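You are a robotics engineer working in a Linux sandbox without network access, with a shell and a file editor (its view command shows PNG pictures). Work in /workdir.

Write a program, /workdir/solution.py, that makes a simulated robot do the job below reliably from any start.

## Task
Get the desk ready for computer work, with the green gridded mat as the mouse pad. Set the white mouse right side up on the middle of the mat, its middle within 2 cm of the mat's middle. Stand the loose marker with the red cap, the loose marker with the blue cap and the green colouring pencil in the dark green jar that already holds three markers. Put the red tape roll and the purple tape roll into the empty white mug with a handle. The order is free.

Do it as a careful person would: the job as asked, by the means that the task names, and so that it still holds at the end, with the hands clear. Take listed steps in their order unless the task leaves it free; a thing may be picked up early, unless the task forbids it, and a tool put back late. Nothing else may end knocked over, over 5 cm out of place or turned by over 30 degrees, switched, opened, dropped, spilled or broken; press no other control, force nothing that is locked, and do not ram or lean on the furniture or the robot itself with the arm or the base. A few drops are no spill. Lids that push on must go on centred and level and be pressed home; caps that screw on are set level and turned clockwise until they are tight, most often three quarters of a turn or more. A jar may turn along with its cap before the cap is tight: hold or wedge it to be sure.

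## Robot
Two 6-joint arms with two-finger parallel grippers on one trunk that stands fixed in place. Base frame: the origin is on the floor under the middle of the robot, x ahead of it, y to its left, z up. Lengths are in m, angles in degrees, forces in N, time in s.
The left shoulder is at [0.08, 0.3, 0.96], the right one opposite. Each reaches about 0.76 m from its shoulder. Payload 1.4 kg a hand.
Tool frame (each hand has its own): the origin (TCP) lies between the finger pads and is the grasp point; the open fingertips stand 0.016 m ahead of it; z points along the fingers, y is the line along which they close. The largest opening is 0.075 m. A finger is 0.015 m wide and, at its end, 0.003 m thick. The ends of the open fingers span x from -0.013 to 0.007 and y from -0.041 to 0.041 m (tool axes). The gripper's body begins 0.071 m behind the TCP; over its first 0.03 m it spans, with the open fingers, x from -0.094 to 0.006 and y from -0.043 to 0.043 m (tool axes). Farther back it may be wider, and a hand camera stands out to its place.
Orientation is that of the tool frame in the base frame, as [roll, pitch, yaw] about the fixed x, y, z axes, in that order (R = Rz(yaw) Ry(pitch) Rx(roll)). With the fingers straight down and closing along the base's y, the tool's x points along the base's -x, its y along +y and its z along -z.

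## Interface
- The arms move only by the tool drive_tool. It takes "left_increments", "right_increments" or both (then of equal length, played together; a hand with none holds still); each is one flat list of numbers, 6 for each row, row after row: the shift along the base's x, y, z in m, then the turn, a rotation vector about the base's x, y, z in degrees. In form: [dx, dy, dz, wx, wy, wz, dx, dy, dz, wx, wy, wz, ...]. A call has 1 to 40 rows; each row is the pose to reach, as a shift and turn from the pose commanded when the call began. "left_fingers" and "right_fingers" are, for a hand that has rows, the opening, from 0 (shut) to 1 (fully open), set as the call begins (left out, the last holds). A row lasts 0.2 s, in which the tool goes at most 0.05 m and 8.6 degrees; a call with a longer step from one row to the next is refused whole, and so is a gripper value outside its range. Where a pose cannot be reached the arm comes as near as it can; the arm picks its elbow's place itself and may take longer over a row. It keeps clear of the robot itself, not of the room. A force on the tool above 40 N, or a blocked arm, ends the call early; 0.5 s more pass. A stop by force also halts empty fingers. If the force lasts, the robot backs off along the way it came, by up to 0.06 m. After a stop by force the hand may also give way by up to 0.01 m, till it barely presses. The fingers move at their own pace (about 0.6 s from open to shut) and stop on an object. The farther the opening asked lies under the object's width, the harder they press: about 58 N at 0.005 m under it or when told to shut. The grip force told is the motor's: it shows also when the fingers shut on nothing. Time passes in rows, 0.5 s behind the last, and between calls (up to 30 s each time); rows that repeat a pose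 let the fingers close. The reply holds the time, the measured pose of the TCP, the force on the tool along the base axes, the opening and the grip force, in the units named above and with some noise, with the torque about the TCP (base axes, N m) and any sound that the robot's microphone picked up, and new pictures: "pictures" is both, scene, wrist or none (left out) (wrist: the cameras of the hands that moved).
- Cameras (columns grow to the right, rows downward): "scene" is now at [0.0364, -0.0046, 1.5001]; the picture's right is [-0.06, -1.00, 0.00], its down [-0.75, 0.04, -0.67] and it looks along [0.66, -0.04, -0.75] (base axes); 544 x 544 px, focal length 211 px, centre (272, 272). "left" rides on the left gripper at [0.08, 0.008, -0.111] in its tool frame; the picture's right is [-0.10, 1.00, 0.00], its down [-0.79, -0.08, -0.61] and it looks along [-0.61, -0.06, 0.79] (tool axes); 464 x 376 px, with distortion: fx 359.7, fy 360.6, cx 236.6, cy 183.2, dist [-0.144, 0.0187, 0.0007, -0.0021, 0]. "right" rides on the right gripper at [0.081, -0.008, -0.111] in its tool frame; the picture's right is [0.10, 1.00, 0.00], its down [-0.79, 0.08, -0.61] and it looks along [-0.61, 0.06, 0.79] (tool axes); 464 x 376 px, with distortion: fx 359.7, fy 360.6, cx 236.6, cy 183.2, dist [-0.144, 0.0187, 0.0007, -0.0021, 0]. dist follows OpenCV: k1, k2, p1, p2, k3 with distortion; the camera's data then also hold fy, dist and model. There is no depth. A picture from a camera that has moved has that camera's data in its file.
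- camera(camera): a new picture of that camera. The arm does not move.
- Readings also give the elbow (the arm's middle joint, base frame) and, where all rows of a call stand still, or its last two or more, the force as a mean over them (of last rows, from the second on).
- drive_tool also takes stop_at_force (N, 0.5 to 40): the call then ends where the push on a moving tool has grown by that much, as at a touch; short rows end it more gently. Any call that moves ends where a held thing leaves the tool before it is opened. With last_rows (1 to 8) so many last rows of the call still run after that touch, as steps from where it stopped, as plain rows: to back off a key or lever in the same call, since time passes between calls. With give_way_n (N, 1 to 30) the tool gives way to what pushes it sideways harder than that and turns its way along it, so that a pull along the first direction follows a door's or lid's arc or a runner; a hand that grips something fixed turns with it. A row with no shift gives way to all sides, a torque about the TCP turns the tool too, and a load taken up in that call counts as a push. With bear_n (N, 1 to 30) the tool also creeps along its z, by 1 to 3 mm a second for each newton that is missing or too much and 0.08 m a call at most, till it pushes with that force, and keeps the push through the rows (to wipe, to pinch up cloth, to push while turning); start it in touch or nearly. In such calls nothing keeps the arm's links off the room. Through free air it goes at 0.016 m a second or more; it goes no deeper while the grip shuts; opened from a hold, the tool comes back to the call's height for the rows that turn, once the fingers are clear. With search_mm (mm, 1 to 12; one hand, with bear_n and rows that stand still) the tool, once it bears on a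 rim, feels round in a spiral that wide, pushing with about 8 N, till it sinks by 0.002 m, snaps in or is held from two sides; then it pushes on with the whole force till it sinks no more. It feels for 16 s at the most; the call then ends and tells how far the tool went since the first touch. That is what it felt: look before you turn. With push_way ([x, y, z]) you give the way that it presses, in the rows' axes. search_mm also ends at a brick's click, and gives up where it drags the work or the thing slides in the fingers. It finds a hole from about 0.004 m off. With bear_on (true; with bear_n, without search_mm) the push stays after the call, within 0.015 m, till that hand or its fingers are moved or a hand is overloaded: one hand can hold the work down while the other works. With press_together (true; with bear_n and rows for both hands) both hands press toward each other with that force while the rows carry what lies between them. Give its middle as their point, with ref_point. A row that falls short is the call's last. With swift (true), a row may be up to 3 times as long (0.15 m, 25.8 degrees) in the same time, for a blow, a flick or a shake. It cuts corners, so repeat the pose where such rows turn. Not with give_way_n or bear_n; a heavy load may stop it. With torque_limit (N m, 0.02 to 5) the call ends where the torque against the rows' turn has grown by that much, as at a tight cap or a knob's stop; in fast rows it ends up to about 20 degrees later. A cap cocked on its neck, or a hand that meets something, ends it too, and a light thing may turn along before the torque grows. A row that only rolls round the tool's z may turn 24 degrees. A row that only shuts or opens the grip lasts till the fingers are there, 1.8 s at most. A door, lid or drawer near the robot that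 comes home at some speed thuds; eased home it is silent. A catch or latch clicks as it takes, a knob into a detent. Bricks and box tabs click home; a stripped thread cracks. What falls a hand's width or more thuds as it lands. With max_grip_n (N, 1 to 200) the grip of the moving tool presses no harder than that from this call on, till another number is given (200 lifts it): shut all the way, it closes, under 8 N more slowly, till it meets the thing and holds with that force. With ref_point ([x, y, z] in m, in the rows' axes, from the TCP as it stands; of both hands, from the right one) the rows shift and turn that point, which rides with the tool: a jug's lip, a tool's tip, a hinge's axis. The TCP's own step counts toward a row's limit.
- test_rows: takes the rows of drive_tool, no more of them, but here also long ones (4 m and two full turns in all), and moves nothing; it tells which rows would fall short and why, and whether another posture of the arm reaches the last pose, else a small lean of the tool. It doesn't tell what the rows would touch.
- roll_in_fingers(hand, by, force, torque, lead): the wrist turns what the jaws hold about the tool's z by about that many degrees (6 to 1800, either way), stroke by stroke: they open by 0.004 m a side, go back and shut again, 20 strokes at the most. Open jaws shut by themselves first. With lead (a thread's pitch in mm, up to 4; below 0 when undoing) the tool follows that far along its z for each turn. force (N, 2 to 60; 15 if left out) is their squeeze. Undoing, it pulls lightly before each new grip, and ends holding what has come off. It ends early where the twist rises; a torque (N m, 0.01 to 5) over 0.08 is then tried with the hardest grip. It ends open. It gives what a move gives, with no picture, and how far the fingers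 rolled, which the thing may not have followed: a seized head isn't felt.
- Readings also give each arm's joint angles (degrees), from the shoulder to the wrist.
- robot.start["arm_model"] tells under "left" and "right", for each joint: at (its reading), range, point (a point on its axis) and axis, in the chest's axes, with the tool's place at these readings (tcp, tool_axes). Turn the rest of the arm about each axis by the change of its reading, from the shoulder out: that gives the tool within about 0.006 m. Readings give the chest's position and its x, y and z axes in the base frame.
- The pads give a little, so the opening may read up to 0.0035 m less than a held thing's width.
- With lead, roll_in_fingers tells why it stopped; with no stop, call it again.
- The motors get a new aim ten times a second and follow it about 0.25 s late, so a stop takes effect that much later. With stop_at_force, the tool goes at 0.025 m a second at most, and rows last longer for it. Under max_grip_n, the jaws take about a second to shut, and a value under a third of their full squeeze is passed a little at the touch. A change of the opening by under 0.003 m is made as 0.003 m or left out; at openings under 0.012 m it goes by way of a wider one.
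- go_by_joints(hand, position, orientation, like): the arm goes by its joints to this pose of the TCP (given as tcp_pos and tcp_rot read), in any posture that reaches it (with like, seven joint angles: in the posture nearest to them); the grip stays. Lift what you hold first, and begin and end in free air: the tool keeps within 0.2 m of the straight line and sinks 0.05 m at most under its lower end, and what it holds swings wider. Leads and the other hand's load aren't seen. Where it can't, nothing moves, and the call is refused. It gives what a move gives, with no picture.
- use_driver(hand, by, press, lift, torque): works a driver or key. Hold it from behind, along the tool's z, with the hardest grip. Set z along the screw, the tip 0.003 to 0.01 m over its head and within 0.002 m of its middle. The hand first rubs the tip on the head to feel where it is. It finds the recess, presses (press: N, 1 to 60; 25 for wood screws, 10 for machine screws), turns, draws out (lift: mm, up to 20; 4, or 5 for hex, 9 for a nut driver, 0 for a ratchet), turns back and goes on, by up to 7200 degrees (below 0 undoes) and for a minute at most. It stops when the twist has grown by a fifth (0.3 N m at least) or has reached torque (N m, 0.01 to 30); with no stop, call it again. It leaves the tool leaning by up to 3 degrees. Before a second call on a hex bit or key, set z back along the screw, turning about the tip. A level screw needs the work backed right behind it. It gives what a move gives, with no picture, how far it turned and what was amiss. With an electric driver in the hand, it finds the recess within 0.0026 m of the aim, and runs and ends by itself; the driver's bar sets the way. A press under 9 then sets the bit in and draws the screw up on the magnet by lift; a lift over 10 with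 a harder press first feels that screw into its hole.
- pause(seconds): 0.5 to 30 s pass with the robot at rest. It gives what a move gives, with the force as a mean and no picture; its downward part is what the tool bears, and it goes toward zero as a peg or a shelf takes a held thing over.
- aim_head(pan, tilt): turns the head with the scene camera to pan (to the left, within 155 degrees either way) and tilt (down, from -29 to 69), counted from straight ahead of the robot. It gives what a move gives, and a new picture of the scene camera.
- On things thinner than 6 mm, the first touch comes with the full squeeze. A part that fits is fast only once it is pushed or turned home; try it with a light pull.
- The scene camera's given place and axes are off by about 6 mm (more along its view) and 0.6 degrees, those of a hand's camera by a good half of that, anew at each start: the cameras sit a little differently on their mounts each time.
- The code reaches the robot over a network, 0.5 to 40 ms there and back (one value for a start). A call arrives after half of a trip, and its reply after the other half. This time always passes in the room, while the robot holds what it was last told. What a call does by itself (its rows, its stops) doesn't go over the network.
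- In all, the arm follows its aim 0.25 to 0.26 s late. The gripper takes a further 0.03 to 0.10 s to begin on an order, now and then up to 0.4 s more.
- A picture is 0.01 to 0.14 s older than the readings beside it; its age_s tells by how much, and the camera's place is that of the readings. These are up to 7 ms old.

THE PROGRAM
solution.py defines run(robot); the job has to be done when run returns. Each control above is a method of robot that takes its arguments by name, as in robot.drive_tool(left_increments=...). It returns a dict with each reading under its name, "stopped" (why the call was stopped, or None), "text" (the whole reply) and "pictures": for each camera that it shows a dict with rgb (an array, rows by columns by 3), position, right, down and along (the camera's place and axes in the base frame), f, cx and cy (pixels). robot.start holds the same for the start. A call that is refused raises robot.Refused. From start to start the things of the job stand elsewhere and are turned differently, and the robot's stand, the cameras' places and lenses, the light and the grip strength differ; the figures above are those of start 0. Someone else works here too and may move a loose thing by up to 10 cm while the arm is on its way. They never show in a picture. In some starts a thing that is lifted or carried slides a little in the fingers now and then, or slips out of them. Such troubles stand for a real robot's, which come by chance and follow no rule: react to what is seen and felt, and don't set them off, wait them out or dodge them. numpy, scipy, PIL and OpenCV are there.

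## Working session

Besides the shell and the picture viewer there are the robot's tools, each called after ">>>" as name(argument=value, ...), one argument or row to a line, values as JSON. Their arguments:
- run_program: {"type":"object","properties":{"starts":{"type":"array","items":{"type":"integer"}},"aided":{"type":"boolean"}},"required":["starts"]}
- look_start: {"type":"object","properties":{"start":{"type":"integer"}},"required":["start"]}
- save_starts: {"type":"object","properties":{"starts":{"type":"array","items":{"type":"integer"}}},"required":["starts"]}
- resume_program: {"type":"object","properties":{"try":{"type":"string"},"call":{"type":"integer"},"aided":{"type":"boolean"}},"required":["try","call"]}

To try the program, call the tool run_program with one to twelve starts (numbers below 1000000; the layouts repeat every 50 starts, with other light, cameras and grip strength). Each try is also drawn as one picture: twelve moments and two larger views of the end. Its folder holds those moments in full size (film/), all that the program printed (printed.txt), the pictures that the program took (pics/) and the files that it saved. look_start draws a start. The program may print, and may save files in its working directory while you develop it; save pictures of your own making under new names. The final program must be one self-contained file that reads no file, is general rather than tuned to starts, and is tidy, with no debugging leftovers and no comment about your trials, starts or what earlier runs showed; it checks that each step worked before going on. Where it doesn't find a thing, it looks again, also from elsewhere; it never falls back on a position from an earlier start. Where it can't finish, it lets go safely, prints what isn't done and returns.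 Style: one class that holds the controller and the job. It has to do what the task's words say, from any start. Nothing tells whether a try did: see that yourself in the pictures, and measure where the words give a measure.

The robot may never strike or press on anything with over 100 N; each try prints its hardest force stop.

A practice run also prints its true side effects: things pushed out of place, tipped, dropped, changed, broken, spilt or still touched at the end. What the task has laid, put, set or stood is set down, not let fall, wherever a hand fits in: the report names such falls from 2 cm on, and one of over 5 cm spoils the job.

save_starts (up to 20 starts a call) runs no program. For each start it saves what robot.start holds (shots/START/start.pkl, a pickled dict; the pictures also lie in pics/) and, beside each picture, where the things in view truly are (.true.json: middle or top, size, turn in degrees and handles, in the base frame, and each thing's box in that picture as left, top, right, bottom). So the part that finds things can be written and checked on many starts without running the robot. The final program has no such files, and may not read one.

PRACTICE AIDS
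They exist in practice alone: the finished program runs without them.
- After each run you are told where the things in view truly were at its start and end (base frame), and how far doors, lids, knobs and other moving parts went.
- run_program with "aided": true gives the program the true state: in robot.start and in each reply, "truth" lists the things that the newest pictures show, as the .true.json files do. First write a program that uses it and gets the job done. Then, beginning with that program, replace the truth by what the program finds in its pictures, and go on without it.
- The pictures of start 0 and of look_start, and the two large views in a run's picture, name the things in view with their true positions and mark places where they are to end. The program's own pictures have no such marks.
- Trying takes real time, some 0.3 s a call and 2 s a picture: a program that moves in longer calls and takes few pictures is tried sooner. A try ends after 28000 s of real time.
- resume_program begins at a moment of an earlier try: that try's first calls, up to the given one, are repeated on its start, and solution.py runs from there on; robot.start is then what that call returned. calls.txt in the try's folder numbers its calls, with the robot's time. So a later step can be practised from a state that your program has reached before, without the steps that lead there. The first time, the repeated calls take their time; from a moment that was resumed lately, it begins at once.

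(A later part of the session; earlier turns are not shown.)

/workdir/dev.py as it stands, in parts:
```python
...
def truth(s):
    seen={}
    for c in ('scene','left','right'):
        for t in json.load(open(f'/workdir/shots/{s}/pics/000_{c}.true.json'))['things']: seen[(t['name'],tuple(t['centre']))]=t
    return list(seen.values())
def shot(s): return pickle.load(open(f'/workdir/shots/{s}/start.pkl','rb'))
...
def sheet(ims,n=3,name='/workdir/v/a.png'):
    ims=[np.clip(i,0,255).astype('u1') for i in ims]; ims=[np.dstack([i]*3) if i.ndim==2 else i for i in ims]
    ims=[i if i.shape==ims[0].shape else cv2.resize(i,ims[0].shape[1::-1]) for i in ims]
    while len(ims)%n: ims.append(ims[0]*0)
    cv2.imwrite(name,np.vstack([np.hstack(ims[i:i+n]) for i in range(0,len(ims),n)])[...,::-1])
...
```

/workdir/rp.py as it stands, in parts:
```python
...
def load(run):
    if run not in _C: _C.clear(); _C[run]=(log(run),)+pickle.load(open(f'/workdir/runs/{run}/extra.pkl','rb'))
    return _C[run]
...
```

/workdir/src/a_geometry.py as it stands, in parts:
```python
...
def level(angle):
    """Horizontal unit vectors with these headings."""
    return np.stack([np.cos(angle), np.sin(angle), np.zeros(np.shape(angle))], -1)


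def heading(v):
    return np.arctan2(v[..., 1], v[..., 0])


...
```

```bash
cd /workdir; cat src/a_geometry.py; cat dev.py; cat harness.py; cat build.sh
```

```text
"""Get the desk ready: tape rolls into the mug, pens into the jar, mouse onto the mat.

The gridded mat doubles as a calibration target: the head camera and both arms are
measured against it first, so that all later poses are true poses in the base frame.
"""
from functools import cache
from types import SimpleNamespace as Record

import cv2
import numpy as np
from scipy import ndimage
from scipy.optimize import least_squares
from scipy.spatial.transform import Rotation

DESK = 0.75
MAT_TOP = DESK + 0.002
MAT_HALF = np.array([0.13, 0.095])
GRID = 0.02

UP = np.array([0.0, 0.0, 1.0])
MOVING_JOINTS = [0, 1, 3, 4, 5, 6]
FULL_OPENING = 0.075
# A finger from tip to root: tool z, tool x of its flared edge, thickness.
FINGER_PROFILE = np.array([[16, -5, 3], [2, -16, 5], [-9, -26, 7.5], [-16, -32, 9.5], [-31, -45, 16],
                           [-40, -60, 20], [-50, -92, 25]]) / 1000
FINGER_BACK = 0.007
FINGER_TIP = np.array([0.001, 0.0, 0.016])
FINGER_WAY = np.array([0.326, 0.0, 0.945])
BODY_SPHERES = 17
NO_LOAD = np.zeros((0, 4))
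# Friction lets a joint rest this far behind its command, going down and going up in angle.
JOINT_DRAG = np.radians([[-0.33, -1.0, -0.5, -0.45, -0.35, -0.3], [0.33, 0.62, 0.5, 0.3, 0.3, 0.35]])
# The gears' play lets a joint trail its motor's reading by this much.
JOINT_PLAY = np.radians([0.13, 0.07, 0.0, 0.0, 0.06, 0.05])
# Spread of an arm's errors: joint zeros, place and turn of its base and of its camera, place of its hand.
ERROR_SPREAD = np.r_[np.radians([1, 1, 1, 2.5, 2.5, 2.5]), [0.005] * 3, np.radians([0.7] * 3),
                     [0.004] * 3, np.radians([0.35] * 3), [0.002, 0.002, 0.004]]
# Two edges of an open finger in the tool frame, as the hand camera sees them.
FINGER_EDGES = np.array([
    [[6.2, 40.6, 16.1], [6.9, 42.5, 2.1], [6.1, 45.1, -9.3], [6.8, 46.8, -15.8], [5.9, 56.8, -37.1]],
    [[5.2, 37.9, 16.4], [-4.2, 37.6, 15.1], [-7.1, 37.4, 11.5], [-21.9, 37.8, -4.8], [-29.7, 38.3, -14.1]]]) / 1000


# ---------------------------------------------------------------- geometry

def unit(v):
    v = np.asarray(v, float)
    return v / np.maximum(np.linalg.norm(v, axis=-1, keepdims=True), 1e-12)


def length(v):
    return np.linalg.norm(v, axis=-1)


def turn(vector):
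    """Rotation matrices of rotation vectors."""
    vector = np.asarray(vector, float)
    return Rotation.from_rotvec(vector.reshape(-1, 3).copy()).as_matrix().reshape(vector.shape + (3,))


def turn_vector(matrix):
    return Rotation.from_matrix(matrix).as_rotvec()


def about(axis, angle):
    return turn(np.multiply.outer(angle, np.eye(3)["xyz".index(axis)]))


def apply(matrix, v):
    return np.einsum("...ij,...j->...i", matrix, v)


def level(angle):
    """Horizontal unit vectors with these headings."""
    return np.stack([np.cos(angle), np.sin(angle), np.zeros(np.shape(angle))], -1)


def heading(v):
    return np.arctan2(v[..., 1], v[..., 0])


def at_height(point, z):
    return np.asarray(point, float)[..., :2] @ np.eye(3)[:2] + np.multiply.outer(z, UP)


def combinations(*ranges):
    return np.stack(np.meshgrid(*ranges, indexing="ij"), -1).reshape(-1, len(ranges))


def tool_axes(azimuth, lean=0.0, side=0.0, roll=0.0):
    """Fingers down, then leant ahead and to the left of an azimuth and rolled."""
    return (about("z", azimuth) @ about("y", -np.asarray(lean)) @ about("x", side)
            @ np.diag([-1.0, 1.0, -1.0]) @ about("z", roll))


# ---------------------------------------------------------------- arms

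def read_pose(reply, hand):
    axes = Rotation.from_euler("xyz", reply[hand + "_tcp_rot"], degrees=True).as_matrix()
    return np.array(reply[hand + "_tcp_pos"]), axes


def read_joints(reply, hand):
    return np.radians(reply[hand + "_joint angles"])[MOVING_JOINTS]


def make_arm(start, hand):
    """Link lengths, joint ranges and camera mount of one arm."""
    model = start["arm_model"][hand]
    chest = np.array(start["chest position"])
    at = np.radians(model["at"])[MOVING_JOINTS]
    point = np.array(model["point"])[MOVING_JOINTS] + chest
    axis = unit(np.array(model["axis"])[MOVING_JOINTS])
    wrist = point[5] + axis[5] * ((point[4] - point[5]) @ axis[5])
    upper, fore = point[2] - point[1], point[3] - point[2]
    place, axes = read_pose(start, hand)
    camera = make_view(start["pictures"][hand])
    return Record(
        hand=hand, sign=np.sign(axis[0, 2]), base=at_height(point[0], point[1, 2]),
        links=(length((point[1] - point[0])[:2]), length(upper), length(fore), length(wrist - point[3])),
        crook=at[2] - np.arccos(unit(upper) @ unit(fore)),
        wrist=np.array(model["tool_axes"]) @ (wrist - chest - model["tcp"]),
        limits=np.radians(model["range"])[MOVING_JOINTS],
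        eye=axes.T @ (camera.place - place), eye_axes=axes.T @ camera.axes, lens=camera,
        error=0 * ERROR_SPREAD, command=(place, axes), aim=read_joints(start, hand),
        opening=FULL_OPENING, hold=None, load=NO_LOAD, tone=None, watching=False)


def forward(arm, q):
    """Tool pose as the motors would read it at these joint angles."""
    q = np.moveaxis(np.asarray(q), -1, 0)
    azimuth, lean, fore = arm.sign * q[0], np.pi - q[1] - q[2] - q[3], q[1] + q[2] - arm.crook
    axes = tool_axes(azimuth, lean, arm.sign * (np.pi / 2 - q[4]), arm.sign * q[5])
    shoulder, upper, lower, hand = arm.links
    out = shoulder + upper * np.sin(q[1]) + lower * np.sin(fore) + hand * np.sin(lean)
    rise = upper * np.cos(q[1]) + lower * np.cos(fore) - hand * np.cos(lean)
    return arm.base + at_height(level(azimuth) * out[..., None], rise) - axes @ arm.wrist, axes


def inverse(arm, place, axes):
    """Joint angles that read as this tool pose; NaN where it is too far."""
    wrist = place + axes @ arm.wrist - arm.base
    azimuth = heading(wrist)
    local = about("z", -azimuth) @ axes
    lean = np.arctan2(local[..., 0, 2], -local[..., 2, 2])
    side = np.arcsin(np.clip(local[..., 1, 2], -1, 1))
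    rest = about("x", -side) @ about("y", lean) @ local
    roll = np.arctan2(rest[..., 1, 0], -rest[..., 0, 0])
    shoulder, upper, lower, hand = arm.links
    out = length(wrist[..., :2]) - shoulder - hand * np.sin(lean)
    rise = wrist[..., 2] + hand * np.cos(lean)
    cosine = (out ** 2 + rise ** 2 - upper ** 2 - lower ** 2) / (2 * upper * lower)
    bend = np.arccos(np.where(np.abs(cosine) <= 1, cosine, np.nan))
    lift = np.arctan2(out, rise) - np.arctan2(lower * np.sin(bend), upper + lower * cosine)
    elbow = bend + arm.crook
    return np.stack([arm.sign * azimuth, lift, elbow, np.pi - lean - lift - elbow,
                     np.pi / 2 - arm.sign * side, arm.sign * roll], -1)


def sag(arm, q):
    """How far the joints give under the arm's own weight."""
    hand = 1.6 * np.sin(q[..., 1:4].sum(-1))
    elbow = hand + 5.1 * np.sin(q[..., 1] + q[..., 2] - arm.crook)
    shoulder = elbow + 8.5 * np.sin(q[..., 1])
    return np.stack([shoulder, elbow, hand], -1) * [0.0007, 0.001, 0.0025] @ np.eye(6)[1:4]


def true_pose(arm, q, error=None):
    """Where the tool truly is at these joint readings."""
    error = arm.error if error is None else error
    place, axes = forward(arm, q + sag(arm, q) + error[:6])
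    tilt = turn(error[9:12])
    return arm.base + error[6:9] + apply(tilt, place + axes @ error[18:] - arm.base), tilt @ axes


def joints_for(arm, place, axes):
    """Joint readings at which the tool truly has this pose."""
    back = turn(-arm.error[9:12])
    place = arm.base + apply(back, place - axes @ arm.error[18:] - arm.base - arm.error[6:9])
    q = inverse(arm, place, back @ axes) - arm.error[:6]
    return q - sag(arm, q - sag(arm, q))


def eye_pose(arm, q, error=None):
    """Where the hand camera truly is at these joint readings."""
    error = arm.error if error is None else error
    place, axes = true_pose(arm, q, error)
    return place + axes @ (arm.eye + error[12:15]), axes @ turn(error[15:18]) @ arm.eye_axes


def joint_room(arm, q):
    """Least angle left to a joint's end or to the stretched elbow; negative if out of reach."""
    room = np.minimum(q - arm.limits[:, 0], arm.limits[:, 1] - q).min(-1)
    return np.nan_to_num(np.minimum(room, q[..., 2] - arm.crook - np.radians(10)), nan=-1.0)


# ---------------------------------------------------------------- cameras

def make_view(picture):
    u, _, vt = np.linalg.svd(np.array([picture["right"], picture["down"], picture["along"]]).T)
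    return Record(rgb=np.asarray(picture["rgb"], np.float32), place=np.array(picture["position"], float),
                  axes=u @ vt, focus=np.array([picture["f"], picture.get("fy", picture["f"])]),
                  centre=np.array([picture["cx"], picture["cy"]]) - 0.5,
                  dist=np.array(picture.get("dist", np.zeros(5)), float))


def changed(record, **fields):
    return Record(**{**vars(record), **fields})


def from_hand(view, arm, q):
    """A hand camera's view with the pose that it truly has at these joint readings."""
    place, axes = eye_pose(arm, q)
    return changed(view, place=place, axes=axes)


def project(view, points):
    """Pixels (column, row) of points."""
    local = (points - view.place) @ view.axes
    depth = np.maximum(local[..., 2], 1e-3)
    x, y = local[..., 0] / depth, local[..., 1] / depth
    k1, k2, p1, p2, k3 = view.dist
    r2 = np.minimum(x * x + y * y, 2.0)
    gain = 1 + r2 * (k1 + r2 * (k2 + r2 * k3)) + 2 * np.clip(p1 * y + p2 * x, -0.1, 0.1)
    return np.stack([x * gain + p2 * r2, y * gain + p1 * r2], -1) * view.focus + view.centre


def sight(view, pixels):
    """Lines of sight through pixels, in the camera's own axes."""
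    flat = ((np.asarray(pixels, float) - view.centre) / view.focus).reshape(-1, 1, 2)
    flat = cv2.undistortPoints(flat, np.eye(3), view.dist).reshape(-1, 2)
    return np.c_[flat, np.ones(len(flat))]


def on_plane(view, pixels, z):
    rays = sight(view, pixels) @ view.axes.T
    return view.place + rays * (z - view.place[2]) / np.minimum(rays[:, 2:], -1e-6)


def sample(image, pixels, outside=0.0):
    """Interpolated values of a picture of up to four channels."""
    flat = np.reshape(pixels, (-1, 2)).astype(np.float32)
    rows = np.pad(flat, ((0, 1024 - len(flat) % 1024), (0, 0))).reshape(-1, 1024, 2)
    values = cv2.remap(np.asarray(image, np.float32), rows, None, cv2.INTER_LINEAR, borderValue=(outside,) * 4)
    return values.reshape((-1,) + image.shape[2:])[:len(flat)].reshape(pixels.shape[:-1] + image.shape[2:])


def blur(image, sigma):
    return cv2.GaussianBlur(np.asarray(image, np.float32), (0, 0), sigma)


def ramp(value, low, high):
    return np.clip((value - low) / (high - low), 0, 1)


import glob,pickle,json,sys,time
exec(''.join(open(f).read() for f in sorted(glob.glob('/workdir/src/*.py'))))
np.set_printoptions(precision=2,suppress=True,linewidth=200)
def truth(s):
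    seen={}
    for c in ('scene','left','right'):
        for t in json.load(open(f'/workdir/shots/{s}/pics/000_{c}.true.json'))['things']: seen[(t['name'],tuple(t['centre']))]=t
    return list(seen.values())
def shot(s): return pickle.load(open(f'/workdir/shots/{s}/start.pkl','rb'))
def log(run): return pickle.load(open(f'/workdir/runs/{run}/log.pkl','rb'))
def sheet(ims,n=3,name='/workdir/v/a.png'):
    ims=[np.clip(i,0,255).astype('u1') for i in ims]; ims=[np.dstack([i]*3) if i.ndim==2 else i for i in ims]
    ims=[i if i.shape==ims[0].shape else cv2.resize(i,ims[0].shape[1::-1]) for i in ims]
    while len(ims)%n: ims.append(ims[0]*0)
    cv2.imwrite(name,np.vstack([np.hstack(ims[i:i+n]) for i in range(0,len(ims),n)])[...,::-1])
def log(run):
    L=pickle.load(open(glob.glob(f'/workdir/runs/{run}/log.pkl')[0],'rb'))
    for n,k,r in L:
        for p in (r.get('pictures') or {}).values():
            if 'png' in p: p['rgb']=cv2.imdecode(p.pop('png'),1)
    return L


import pickle as _pk, traceback as _tb, time as _tm, copy as _cp
_LOG=[]; _F=open('dbg.txt','w'); _VIEWS={}; _STATES={}
np.set_printoptions(precision=3,suppress=True,linewidth=200)
def dbg(*a): print(f'[{len(_LOG)-1+_OFF[0]}]',*a,file=_F,flush=True)
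_OFF=[0]
class _Rec:
    def __init__(s,r): s._r=r; s.start=r.start; s.Refused=r.Refused; _LOG.append(('start',{},r.start))
    def __getattr__(s,n):
        def f(**k):
            o=getattr(s._r,n)(**k); _LOG.append((n,k,o))
            ex=[l for l in o['text'].split('\n') if not l.startswith(('left_','right_','time_s','chest','head','taken')) and 'joints allow' not in l]
            if ex or o.get('stopped'): dbg('  reply:',o.get('stopped'),ex)
            return o
        return f
def _save():
    for n,k,r in _LOG:
        for p in (r.get('pictures') or {}).values():
            if 'rgb' in p: p['png']=cv2.imencode('.png',p.pop('rgb'))[1]
    _pk.dump(_LOG,open('log.pkl','wb')); _pk.dump((_VIEWS,_STATES),open('extra.pkl','wb'))
_NAMES={'pen':('paint marker','colouring pencil'),'roll':('washi tape roll',),'mouse':('wireless mouse',),'jar':('marker jar',),'mug':('blank mug',)}
def _terr(t):
    T=[u for u in _LOG[-1][2].get('truth',[]) if u['name'] in _NAMES.get(t.shape.kind,())]
    if not T: return ''
    P=[np.array(u['centre'])-(level(np.radians(u['yaw']))*.0185 if t.shape is MUG else 0) for u in T]
    return 'err '+str((min([t.place-p for p in P],key=length)*1000).round().astype(int))
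def mm(v): return (np.asarray(v)*1000).round().astype(int)
def _wrap(owner,name,after=None,before=None):
    f=owner[name] if isinstance(owner,dict) else getattr(owner,name)
    def g(*a,**k):
        if before: before(*a,**k)
        t0=_tm.time(); r=f(*a,**k)
        if after: after(r,_tm.time()-t0,*a,**k)
        return r
    owner.__setitem__(name,g) if isinstance(owner,dict) else setattr(owner,name,g)
def _state(j):
    d={k:v for k,v in vars(j).items() if k not in('robot','reply')}
    keep=[a.lens.rgb for a in j.arms]
    for a in j.arms: a.lens.rgb=None
    b=_pk.dumps(d)
    for a,r in zip(j.arms,keep): a.lens.rgb=r
    return b
def _unstate(j,b):
    d=_pk.loads(b); ref=j.standing+j.loose; vars(j).update(d)
    for t,r in zip(j.standing+j.loose,ref): t.shape=r.shape
    for a in j.arms:
        a.lens.rgb=np.zeros((376,464,3),'f4')
        if a.hold: a.hold.shape=[t.shape for t in ref if t.shape.kind==a.hold.shape.kind and t.shape.radius==a.hold.shape.radius][0]
G=globals()
_wrap(G,'search_desk',lambda r,dt,v,t,d: (t.place is None or length(t.place-r.place)>.008 or r.score<t.shape.sure+.05) and (r.score>.6*t.shape.sure or not t.done) and dbg(f'   desk {t.name[-12:]} {r.score:.2f}',mm(r.place[:2]),round(np.degrees(heading(r.axes[:,0]))),_terr(r)))
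_wrap(G,'search_near',lambda r,dt,v,t,m,s: s>1 and dbg(f'   near {t.name[-12:]} {r.score:.2f} shift',mm(r.place-t.place),f'{np.degrees(apart(r.axes,t.axes)):.1f}deg',_terr(r)) or (s<=1 and r.score<.5 and dbg(f'   still {t.name} {r.score:.2f}')))
_wrap(G,'colour_within',lambda r,dt,v,t: dbg(f'   within {t.name} {r*1e4:.2f}'))
_wrap(G,'find_desk',lambda r,dt,*a: dbg('desk',[np.r_[mm(b.place[:2]@b.axes[:2,:2]-b.half),mm(b.place[:2]@b.axes[:2,:2]+b.half)].tolist() for b in [r[0]]+r[1][2:]],np.degrees(heading(r[0].axes[:,0])).round(1)))
_wrap(G,'fit_arm',lambda r,dt,a,S,sh=None: sh is not None and dbg('fit',a.hand,len(S),np.degrees(r[:6]).round(1),'hand',(r[18:]*1000).round(1),'resid',(1000*length(arm_misfit(a,S,r)[:,:3])).round(1)))
_wrap(G,'find_path',lambda r,dt,*a,**k: (r is None or dt>3) and dbg('   path',None if r is None else len(r),a[4],f'{dt:.1f}s'))
def _keepview(r,dt,j,*a): _VIEWS[len(_LOG)-1]=(r.place,r.axes,_state(j))
_wrap(DeskJob,'hand_view',_keepview); _wrap(DeskJob,'head_view',_keepview)
_wrap(DeskJob,'calibrate_head',lambda r,dt,j: dbg('mat',mm(j.mat[:2]),np.degrees(j.mat[2]).round(1),j.head_error))
_wrap(DeskJob,'follow_mat',lambda r,dt,j,v: r and dbg('MAT MOVED',j.mat))
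def _sv(j,things): _STATES[len(_LOG)-1+_OFF[0]]=_state(j); dbg('survey t=',j.reply['time_s'])
_wrap(DeskJob,'survey',before=_sv)
_wrap(DeskJob,'plan',lambda g,dt,j,t: dbg(f' plan {t.name} {g.arm.hand} cost {g.cost:.1f} relay {g.relay and g.relay.hand} {dt:.0f}s z',(t.axes@g.axes)[:,2].round(2)))
_wrap(DeskJob,'grip',lambda r,dt,j,a,o: dbg(f'  grip {o:.3f} -> {j.width(a)}',mm(j.pose(a)[0]),j.reply[a.hand+'_wrist_force']))
_wrap(DeskJob,'lower',lambda r,dt,j,a,p,R: dbg('  lower left',mm(j.pose(a)[0]-p),j.reply[a.hand+'_wrist_force']))
_wrap(DeskJob,'line_up',lambda r,dt,j,a,t,b: dbg(f'  lined up cost {r.cost:.1f}',mm(r.places[-1]),r.axes[:,2].round(2),'hold',mm(a.hold.place),'err',mm(j.pose(a)[0]-r.places[0])))
_print=print
def _attempt(s,step,*a,**k):
    try: step(*a,**k); return True
    except (RuntimeError,s.robot.Refused) as e: _print(f'Trouble: {e}.'); dbg('TROUBLE',e,[f.name for f in _tb.extract_tb(e.__traceback__) if f.name not in('g','_attempt')]); return False
DeskJob.attempt=_attempt
def main(robot):
    j=DeskJob(robot)
    if 'STATE' in G:
        import base64; _OFF[0]=STATE_AT; _unstate(j,base64.b64decode(STATE)); j.calibrate=lambda:None
        _i=j.inspect; n=[0]
        def once(v,*a):
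            n[0]+=1
            if n[0]>2: return _i(v,*a)
        j.inspect=once
    j.work(); dbg('end t=',j.reply['time_s'])
def run(robot):
    try: main(_Rec(robot))
    except Exception: print(_tb.format_exc()[-1500:]); dbg(_tb.format_exc())
    finally: _save()
#!/bin/bash
cd /workdir; if [ -n "$1" ]; then cat src/*.py harness.py "$@" > solution.py; else cat src/*.py > solution.py; fi; python3 -m py_compile solution.py
```

```bash
cd /workdir; cat src/b_calibration.py | head -150; ls shots; ls shots/36 shots/36/pics; cat > lay.py <<'E'
import json,glob,os,numpy as np
for s in sorted(int(d) for d in os.listdir('shots')):
    fs=glob.glob(f'shots/{s}/pics/*scene*.true.json')+glob.glob(f'shots/{s}/*scene*.true.json')
    if not fs: continue
    T=json.load(open(fs[0]))
    if s==36: print(json.dumps(T)[:3000])
E
python3 lay.py
```

```text
# ---------------------------------------------------------------- calibration

def mat_colour(rgb):
    r, g, b = np.moveaxis(rgb + 4.0, -1, 0)
    return ramp(r / g, 0.8, 0.65) * ramp(b / r, 0.85, 1.05) * ramp(b / g, 1.0, 0.9)


def find_mat(view):
    """Rough middle and turn of the mat in a head picture, or None."""
    cell, reach = 0.005, 0.9
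    ticks = np.arange(-reach, reach + cell / 2, cell)
    ground = at_height(combinations(ticks, ticks), MAT_TOP).reshape(len(ticks), len(ticks), 3)
    green = sample(mat_colour(blur(view.rgb, 0.8)), project(view, ground))
    rough = ground.reshape(-1, 3)[np.argmax(blur(green, 0.06 / cell))]
    ticks = np.arange(-0.26, 0.26, cell)
    patch = at_height(combinations(ticks, ticks), 0.0).reshape(len(ticks), len(ticks), 3)
    size = np.round(2 * MAT_HALF / cell).astype(int)
    best = (0.0, None)
    for yaw in np.radians(np.arange(0, 180, 2)):
        points = rough + patch @ about("z", yaw).T
        cover = ndimage.uniform_filter(sample(green, (points[..., 1::-1] + reach) / cell), size)
        if cover.max() > best[0]:
            best = (cover.max(), np.r_[points.reshape(-1, 3)[np.argmax(cover), :2], yaw])
    return best[1] if best[0] > 0.6 else None


def mat_border(view, mat):
    """Pixels on the mat's border, with the outward normal (mat axes) of the side of each."""
    normals = np.repeat([[1, 0], [-1, 0], [0, 1], [0, -1]], 40, 0)
    local = (normals + np.tile(np.linspace(-0.92, 0.92, 40), 4)[:, None] * normals[:, ::-1]) * MAT_HALF
    offsets = np.linspace(-0.02, 0.02, 41)

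    def pixels(points):
        return project(view, at_height(mat, MAT_TOP) + at_height(points, 0.0) @ about("z", mat[2]).T)

    rgb = sample(view.rgb, pixels(local[:, None] + offsets[:, None] * normals[:, None]))
    green = mat_colour(rgb)
    slope = np.maximum(ndimage.gaussian_filter1d(rgb[..., 0], 2.0, order=1), 0) ** 4 + 1e-9
    clean = (green[:, :8].mean(1) > 0.7) & (green[:, -8:].mean(1) < 0.1) & (slope.max(1) > 5 ** 4)
    shift = slope @ offsets / slope.sum(1)
    return pixels(local + shift[:, None] * normals)[clean], normals[clean]


def corrected_head(view, error):
    return changed(view, place=view.place + view.axes @ error[:3], axes=view.axes @ turn(error[3:6]))


def fit_mat(views, mat, spread=1.0):
    """Mat (x, y, yaw) and mounting error of the head camera that best explain the views."""
    prior = np.r_[np.r_[0.005, 0.005, 0.01, np.radians([0.5] * 3)] * spread, 0.0007]
    x = np.r_[mat, np.zeros(7)]

    def misfit(x, borders):
        parts = [x[3:]]
        for view, (pixels, normals) in borders:
            points = on_plane(corrected_head(view, x[3:] * prior), pixels, MAT_TOP)
            local = ((points - at_height(x, 0.0)) @ about("z", x[2]))[:, :2]
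            gap = ((local * normals).sum(1) - np.abs(normals) @ MAT_HALF - x[9] * prior[6]) / 0.0015
            parts.append(gap / (1 + gap ** 2) ** 0.35)
        return np.concatenate(parts)

    for _ in range(3):
        borders = [(view, mat_border(corrected_head(view, x[3:] * prior), x[:3])) for view in views]
        borders = [border for border in borders if len(border[1][0])]
        x = least_squares(misfit, x, args=(borders,), x_scale="jac").x
    return x[:3], (x[3:] * prior)[:6]


def grid_lines(view):
    """Lines of sight to points on the mat's grid lines, and the normal of each line's plane."""
    green = (mat_colour(blur(view.rgb, 1.5)) > 0.3).astype(np.uint8)
    green = cv2.erode(cv2.morphologyEx(green, cv2.MORPH_CLOSE, np.ones((5, 5))), np.ones((7, 7))) > 0
    grey = np.log(view.rgb.mean(2) + 10)
    gx, gy, xx, yy, xy = (ndimage.gaussian_filter(grey, 1.3, order=order)
                          for order in ((0, 1), (1, 0), (0, 2), (2, 0), (1, 1)))
    spread = np.hypot((xx - yy) / 2, xy)
    across, along = (xx + yy) / 2 - spread, (xx + yy) / 2 + spread
    normal = level(0.5 * np.arctan2(-2 * xy, yy - xx))[..., :2]
    shift = -(gx * normal[..., 0] + gy * normal[..., 1]) / np.minimum(across, -1e-9)
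    ridge = green & (across < -0.012) & (np.abs(along) < -0.3 * across) & (np.abs(shift) < 0.5)
    if ridge.sum() < 300:
        return None
    pixels = np.argwhere(ridge)[:, ::-1] + normal[ridge] * shift[ridge][:, None]
    rays = sight(view, pixels)
    return rays, unit(np.cross(rays, sight(view, pixels + normal[ridge][:, ::-1] * [1, -1])))


def pose_from_grid(view, mat):
    """True place and axes of a hand camera that sees the mat's grid, or None."""
    lines = grid_lines(view)
    if lines is None:
        return None
    rays, planes = lines
    middle, mat_axes = at_height(mat, MAT_TOP), about("z", mat[2])

    # The two directions of the lines give the turn.
    axes = mat_axes.T @ view.axes
    for scale in (0.15, 0.1, 0.07, 0.05, 0.04, 0.04):
        normals = planes @ axes.T
        runs = np.argmin(np.abs(normals[:, :2]), 1)
        skew = normals[np.arange(len(runs)), runs]
        slope = np.cross(normals, np.eye(3)[runs])
        weighted = slope / (1 + (skew[:, None] / scale) ** 2) ** 2
        axes = turn(-np.linalg.solve(weighted.T @ slope + 0.01 * np.eye(3), weighted.T @ skew)) @ axes
    rays, across = rays[np.abs(skew) < 0.08], 1 - runs[np.abs(skew) < 0.08]

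    def phases(place, axes):
        down = rays @ axes.T
        hits = place[:2] - down[:, :2] * place[2] / down[:, 2:] - [0, GRID / 2]
        return np.exp(2j * np.pi * hits[np.arange(len(hits)), across] / GRID)

    def misfit(x):
        return np.angle(phases(x[:3], turn(x[3:]) @ axes))

    # Their spacing gives the height, their phase the place within one square.
    pivot = np.array([0.0, 0.0, 0.14])
    place = mat_axes.T @ (view.place + view.axes @ pivot - middle) - axes @ pivot
    rises = np.arange(-0.025, 0.025, 0.002)
    sums = np.array([phases(place + rise * UP, axes) @ np.eye(2)[across] for rise in rises])
    best = np.argmax(np.abs(sums).sum(1))
    x = np.r_[place + np.r_[-np.angle(sums[best]) * GRID / (2 * np.pi), rises[best]], 0, 0, 0]
    for scale in (0.5, 0.1):
        x = least_squares(misfit, x, loss="cauchy", f_scale=scale).x
    if np.mean(np.abs(misfit(x)) < 0.2) < 0.65:
        return None

    # The mat's outline tells which square.
    pixels = combinations(np.arange(2, view.rgb.shape[1], 4), np.arange(2, view.rgb.shape[0], 4))
    rgb = sample(blur(view.rgb, 1.5), pixels)
    vote = np.where(mat_colour(rgb) > 0.3, 1.0, -1.0 * (rgb.max(1) > 110))
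    hits = on_plane(changed(view, place=x[:3], axes=turn(x[3:]) @ axes), pixels, 0.0)[:, :2]
    squares = max(combinations(range(-2, 3), range(-2, 3)),
                  key=lambda n: vote @ (np.abs(hits + n * GRID) < MAT_HALF).all(1) - 3 * n @ n)
    return middle + mat_axes @ (x[:3] + at_height(squares * GRID, 0.0)), mat_axes @ turn(x[3:]) @ axes


def finger_outline():
    """Points on the edges of the open fingers, and the edges' direction there."""
    share = np.linspace(0.08, 0.92, 6)[:, None, None]
    edges = [edge * [1, side, 1] for edge in FINGER_EDGES for side in (1, -1)]
    points = [(edge[:-1] + share * np.diff(edge, axis=0)).reshape(-1, 3) for edge in edges]
    ways = [np.tile(unit(np.diff(edge, axis=0)), (len(share), 1)) for edge in edges]
    return np.concatenate(points), np.concatenate(ways)


def eye_shift(arm, rgb):
    """How far the hand camera sits from its given place, going by the open fingers' outline."""
    points, ways = finger_outline()
    view = changed(arm.lens, place=arm.eye, axes=arm.eye_axes)
    normals = unit(project(view, points + 0.001 * ways) - project(view, points))[:, ::-1] * [1, -1]
0
1
10
11
12
13
14
15
16
17
18
19
2
20
21
22
23
24
25
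26
27
28
29
3
30
31
32
33
34
35
36
39
4
5
6
7
8
9
shots/36:
pics
start.pkl

shots/36/pics:
000_left.json
000_left.png
000_left.true.json
000_right.json
000_right.png
000_right.true.json
000_scene.json
000_scene.png
000_scene.true.json
{"time_s": 0.0, "things": [{"name": "wireless mouse", "centre": [0.287, 0.156, 0.766], "size": [0.058, 0.095, 0.033], "yaw": -40.0, "tilt": 0, "foot_top_z": [0.75, 0.783], "box": [213, 337, 240, 364]}, {"name": "craft mat", "centre": [0.453, 0.085, 0.751], "size": [0.26, 0.19, 0.002], "yaw": 135.0, "tilt": 0, "foot_top_z": [0.75, 0.752], "box": [207, 268, 302, 351]}, {"name": "paint marker", "centre": [0.537, -0.141, 0.756], "size": [0.14, 0.014, 0.012], "yaw": 135.0, "tilt": 0, "foot_top_z": [0.75, 0.762], "box": [306, 274, 334, 299]}, {"name": "marker jar", "centre": [0.518, 0.235, 0.8], "size": [0.074, 0.072, 0.1], "yaw": 14.0, "tilt": 0, "foot_top_z": [0.75, 0.85], "box": [198, 262, 225, 296]}, {"name": "paint marker", "centre": [0.58, -0.136, 0.756], "size": [0.14, 0.014, 0.012], "yaw": -43.0, "tilt": 0, "foot_top_z": [0.75, 0.762], "box": [305, 264, 331, 288]}, {"name": "colouring pencil", "centre": [0.604, -0.061, 0.753], "size": [0.158, 0.007, 0.007], "yaw": -38.0, "tilt": 0, "foot_top_z": [0.75, 0.757], "box": [285, 258, 310, 283]}, {"name": "washi tape roll", "centre": [0.474, -0.021, 0.759], "size": [0.046, 0.046, 0.015], "yaw": 135.0, "tilt": 0, "foot_top_z": [0.752, 0.767], "box": [280, 293, 294, 306]}, {"name": "blank mug", "centre": [0.63, 0.02, 0.797], "size": [0.117, 0.08, 0.095], "yaw": 135.0, "tilt": 0, "foot_top_z": [0.75, 0.845], "handles": [[0.594, 0.057, 0.804]], "box": [264, 237, 292, 270]}, {"name": "washi tape roll", "centre": [0.414, 0.283, 0.757], "size": [0.046, 0.046, 0.015], "yaw": -127.0, "tilt": 0, "foot_top_z":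 [0.75, 0.765], "box": [187, 305, 202, 319]}, {"name": "paint marker", "centre": [0.506, 0.246, 0.824], "size": [0.014, 0.012, 0.14], "yaw": 14.0, "tilt": 0, "foot_top_z": [0.754, 0.894], "box": [200, 263, 209, 279]}, {"name": "paint marker", "centre": [0.513, 0.219, 0.824], "size": [0.014, 0.012, 0.14], "yaw": 14.0, "tilt": 0, "foot_top_z": [0.754, 0.894], "box": [209, 262, 217, 277]}, {"name": "paint marker", "centre": [0.533, 0.239, 0.824], "size": [0.014, 0.012, 0.14], "yaw": 14.0, "tilt": 0, "foot_top_z": [0.754, 0.894], "box": [204, 257, 214, 278]}, {"name": "keyboard delete key", "centre": [0.247, 0.296, 0.763], "handles": [[0.247, 0.296, 0.765]], "moves": "slides", "axis": [0.0, 0.0, -1.0], "now": -0.0, "shut_open": [0.0, 0.002], "box": [167, 355, 185, 371]}, {"name": "laptop stand", "centre": [0.273, 0.457, 0.826], "size": [0.236, 0.193, 0.152], "yaw": -45.0, "tilt": 0, "foot_top_z": [0.75, 0.902], "box": [37, 283, 175, 403]}, {"name": "keyboard enter key", "centre": [0.21, 0.267, 0.763], "handles": [[0.21, 0.267, 0.765]], "moves": "slides", "axis": [0.0, 0.0, -1.0], "now": -0.0, "shut_open": [0.0, 0.002], "box": [172, 367, 194, 387]}, {"name": "keyboard zero key", "centre": [0.205, 0.338, 0.763], "handles": [[0.205, 0.338, 0.765]], "moves": "slides", "axis": [0.0, 0.0, -1.0], "now": -0.0, "shut_open": [0.0, 0.002], "box": [152, 372, 162, 383]}]}
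```

```bash
cd /workdir; cat > lay.py <<'E'
from dev import *
import os
for s in sorted(int(d) for d in os.listdir('shots')):
    T=truth(s); S=shot(s)
    g=lambda n:[t for t in T if t['name']==n]
    st=g('laptop stand'); m=g('craft mat')
    if not st: print(s,'no stand', m[0]['centre'] if m else None); continue
    st=st[0]; yaw=np.radians(st['yaw']+90); 
    yaw=(yaw+np.pi/2)%np.pi-np.pi/2
    c=np.array(st['centre']); a=level(yaw)
    mm=np.array(m[0]['centre'])
    print(s,'yaw',round(np.degrees(yaw)),'stand',c[:2],'ahead %.3f'%(c@a),'mat',mm[:2],'ahead %.3f'%(mm@a),'bearing',round(np.degrees(heading(mm))),'pan',S['head pan, tilt'],'L',S['left_tcp_pos'],'R',S['right_tcp_pos'])
E
python3 lay.py
```

```text
0 no stand [0.48, 0.09, 0.751]
1 no stand [0.519, 0.05, 0.751]
2 no stand [0.48, 0.04, 0.751]
3 no stand [0.413, 0.048, 0.751]
4 no stand [0.473, 0.0, 0.751]
5 no stand [0.48, 0.09, 0.751]
6 no stand [0.48, 0.09, 0.751]
7 no stand [0.43, -0.01, 0.751]
8 no stand [0.452, 0.12, 0.751]
9 yaw 45 stand [0.1 0.7] ahead 0.566 mat [0.28 0.33] ahead 0.430 bearing 50 pan [52.1, 57.0] L [0.1592, 0.5399, 0.8891] R [0.3939, -0.2999, 0.8846]
10 no stand [0.48, 0.04, 0.751]
11 no stand [0.53, 0.04, 0.751]
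12 no stand [0.48, 0.09, 0.751]
13 no stand [0.48, 0.04, 0.751]
14 no stand [0.48, 0.04, 0.751]
15 no stand [0.489, 0.046, 0.751]
16 no stand [0.444, 0.061, 0.751]
17 no stand [0.48, -0.01, 0.751]
18 no stand [0.53, -0.01, 0.751]
19 no stand [0.53, 0.04, 0.751]
20 no stand [0.48, 0.09, 0.751]
21 no stand [0.48, 0.04, 0.751]
22 no stand [0.48, 0.04, 0.751]
23 no stand [0.53, 0.04, 0.751]
24 no stand [0.43, 0.04, 0.751]
25 no stand [0.449, 0.024, 0.751]
26 no stand [0.53, -0.01, 0.751]
27 no stand [0.48, 0.04, 0.751]
28 no stand [0.48, -0.01, 0.751]
29 no stand [0.53, 0.09, 0.751]
30 no stand [0.48, -0.01, 0.751]
31 no stand [0.492, 0.116, 0.751]
32 no stand [0.48, 0.04, 0.751]
33 no stand [0.48, 0.04, 0.751]
34 no stand [0.53, -0.01, 0.751]
35 no stand [0.48, 0.04, 0.751]
36 yaw 45 stand [0.27 0.46] ahead 0.516 mat [0.45 0.09] ahead 0.380 bearing 11 pan [2.7, 53.0] L [0.3976, 0.2994, 0.8853] R [0.3972, -0.2995, 0.8845]
39 no stand [0.276, 0.332, 0.751]
```

```bash
cd /workdir; cat > lay.py <<'E'
from dev import *
import os
ims=[]
for s in sorted(int(d) for d in os.listdir('shots')):
    T=truth(s); S=shot(s)
    g=lambda n:[t for t in T if t['name']==n]
    m=g('craft mat')[0]
    mm=np.array(m['centre']); k=g('keyboard enter key'); mug=g('blank mug')
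    print(s,'mat',mm[:2],m['yaw'],'bearing',round(np.degrees(heading(mm))),'pan',S['head pan, tilt'],'L',np.array(S['left_tcp_pos'][:2]),'R',np.array(S['right_tcp_pos'][:2]),'enter',k[0]['centre'][:2] if k else None)
for s in (36,39,9,2,8,31): ims.append(shot(s)['pictures']['scene']['rgb'])
sheet(ims)
E
python3 lay.py
```

```text
0 mat [0.48 0.09] 90.0 bearing 11 pan [-3.2, 48.3] L [0.4 0.3] R [ 0.39 -0.22] enter [0.437, 0.39]
1 mat [0.52 0.05] -180.0 bearing 6 pan [-9.5, 45.5] L [0.4 0.3] R [ 0.31 -0.3 ] enter [0.487, 0.34]
2 mat [0.48 0.04] 90.0 bearing 5 pan [-9.1, 45.3] L [0.4 0.3] R [ 0.31 -0.3 ] enter [0.437, 0.34]
3 mat [0.41 0.05] -6.0 bearing 7 pan [-3.2, 59.6] L [0.4 0.3] R [ 0.4 -0.3] enter [0.387, 0.34]
4 mat [0.47 0.  ] -1.0 bearing 0 pan [-10.9, 48.9] L [0.4 0.3] R [ 0.4 -0.3] enter [0.437, 0.29]
5 mat [0.48 0.09] 90.0 bearing 11 pan [-3.7, 62.9] L [0.4 0.3] R [ 0.39 -0.22] enter [0.437, 0.39]
6 mat [0.48 0.09] 90.0 bearing 11 pan [5.7, 50.0] L [0.4 0.3] R [ 0.39 -0.22] enter [0.437, 0.39]
7 mat [ 0.43 -0.01] 90.0 bearing -1 pan [-7.8, 51.9] L [0.39 0.3 ] R [ 0.4 -0.3] enter [0.387, 0.29]
8 mat [0.45 0.12] -176.0 bearing 15 pan [7.0, 57.5] L [0.4 0.3] R [ 0.39 -0.22] enter [0.437, 0.39]
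9 mat [0.28 0.33] 135.0 bearing 50 pan [52.1, 57.0] L [0.16 0.54] R [ 0.39 -0.3 ] enter [0.033, 0.514]
10 mat [0.48 0.04] 90.0 bearing 5 pan [5.5, 48.8] L [0.39 0.3 ] R [ 0.31 -0.3 ] enter [0.437, 0.34]
11 mat [0.53 0.04] 90.0 bearing 4 pan [-3.0, 55.8] L [0.4 0.3] R [ 0.31 -0.3 ] enter [0.487, 0.34]
12 mat [0.48 0.09] 90.0 bearing 11 pan [11.7, 54.8] L [0.4 0.3] R [ 0.39 -0.22] enter [0.437, 0.39]
13 mat [0.48 0.04] 90.0 bearing 5 pan [-0.6, 55.0] L [0.4 0.3] R [ 0.31 -0.3 ] enter [0.437, 0.34]
14 mat [0.48 0.04] 90.0 bearing 5 pan [6.9, 60.1] L [0.4 0.3] R [ 0.3 -0.3] enter [0.437, 0.34]
15 mat [0.49 0.05] 1.0 bearing 5 pan [6.2, 46.4] L [0.4 0.3] R [ 0.31 -0.3 ] enter [0.487, 0.34]
16 mat [0.44 0.06] -174.0 bearing 8 pan [-1.0, 57.2] L [0.4 0.3] R [ 0.31 -0.3 ] enter [0.437, 0.34]
17 mat [ 0.48 -0.01] 90.0 bearing -1 pan [-16.8, 64.9] L [0.39 0.3 ] R [ 0.4 -0.3] enter [0.437, 0.29]
18 mat [ 0.53 -0.01] 90.0 bearing -1 pan [-13.3, 44.8] L [0.4 0.3] R [ 0.4 -0.3] enter [0.487, 0.29]
19 mat [0.53 0.04] 90.0 bearing 4 pan [-1.8, 44.6] L [0.4 0.3] R [ 0.31 -0.3 ] enter [0.487, 0.34]
20 mat [0.48 0.09] 90.0 bearing 11 pan [1.6, 50.9] L [0.39 0.3 ] R [ 0.39 -0.22] enter [0.437, 0.39]
21 mat [0.48 0.04] 90.0 bearing 5 pan [-8.2, 52.8] L [0.4 0.3] R [ 0.31 -0.3 ] enter [0.437, 0.34]
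22 mat [0.48 0.04] 90.0 bearing 5 pan [5.5, 48.3] L [0.4 0.3] R [ 0.31 -0.3 ] enter [0.437, 0.34]
23 mat [0.53 0.04] 90.0 bearing 4 pan [7.0, 47.5] L [0.4 0.3] R [ 0.31 -0.3 ] enter [0.487, 0.34]
24 mat [0.43 0.04] 90.0 bearing 5 pan [1.7, 57.3] L [0.4 0.3] R [ 0.4 -0.3] enter [0.387, 0.34]
25 mat [0.45 0.02] -7.0 bearing 3 pan [2.6, 56.3] L [0.4 0.3] R [ 0.4 -0.3] enter [0.437, 0.29]
26 mat [ 0.53 -0.01] 90.0 bearing -1 pan [-2.0, 48.9] L [0.4 0.3] R [ 0.4 -0.3] enter [0.487, 0.29]
27 mat [0.48 0.04] 90.0 bearing 5 pan [-4.1, 58.6] L [0.4 0.3] R [ 0.3 -0.3] enter [0.437, 0.34]
28 mat [ 0.48 -0.01] 90.0 bearing -1 pan [-2.6, 46.1] L [0.4 0.3] R [ 0.39 -0.3 ] enter [0.437, 0.29]
29 mat [0.53 0.09] 90.0 bearing 10 pan [2.5, 50.6] L [0.4 0.3] R [ 0.31 -0.3 ] enter [0.487, 0.39]
30 mat [ 0.48 -0.01] 90.0 bearing -1 pan [-4.3, 54.0] L [0.4 0.3] R [ 0.4 -0.3] enter [0.437, 0.29]
31 mat [0.49 0.12] -1.0 bearing 13 pan [16.5, 52.9] L [0.4 0.3] R [ 0.31 -0.3 ] enter [0.487, 0.39]
32 mat [0.48 0.04] 90.0 bearing 5 pan [-1.4, 60.6] L [0.4 0.3] R [ 0.31 -0.3 ] enter [0.437, 0.34]
33 mat [0.48 0.04] 90.0 bearing 5 pan [-3.1, 53.0] L [0.4 0.3] R [ 0.31 -0.3 ] enter [0.437, 0.34]
34 mat [ 0.53 -0.01] 90.0 bearing -1 pan [-6.3, 60.9] L [0.4 0.3] R [ 0.4 -0.3] enter [0.487, 0.29]
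35 mat [0.48 0.04] 90.0 bearing 5 pan [-6.1, 61.2] L [0.4 0.3] R [ 0.31 -0.3 ] enter [0.437, 0.34]
36 mat [0.45 0.09] 135.0 bearing 11 pan [2.7, 53.0] L [0.4 0.3] R [ 0.4 -0.3] enter [0.21, 0.267]
39 mat [0.28 0.33] 135.0 bearing 50 pan [43.7, 49.6] L [0.16 0.54] R [ 0.4 -0.3] enter [0.033, 0.514]
```

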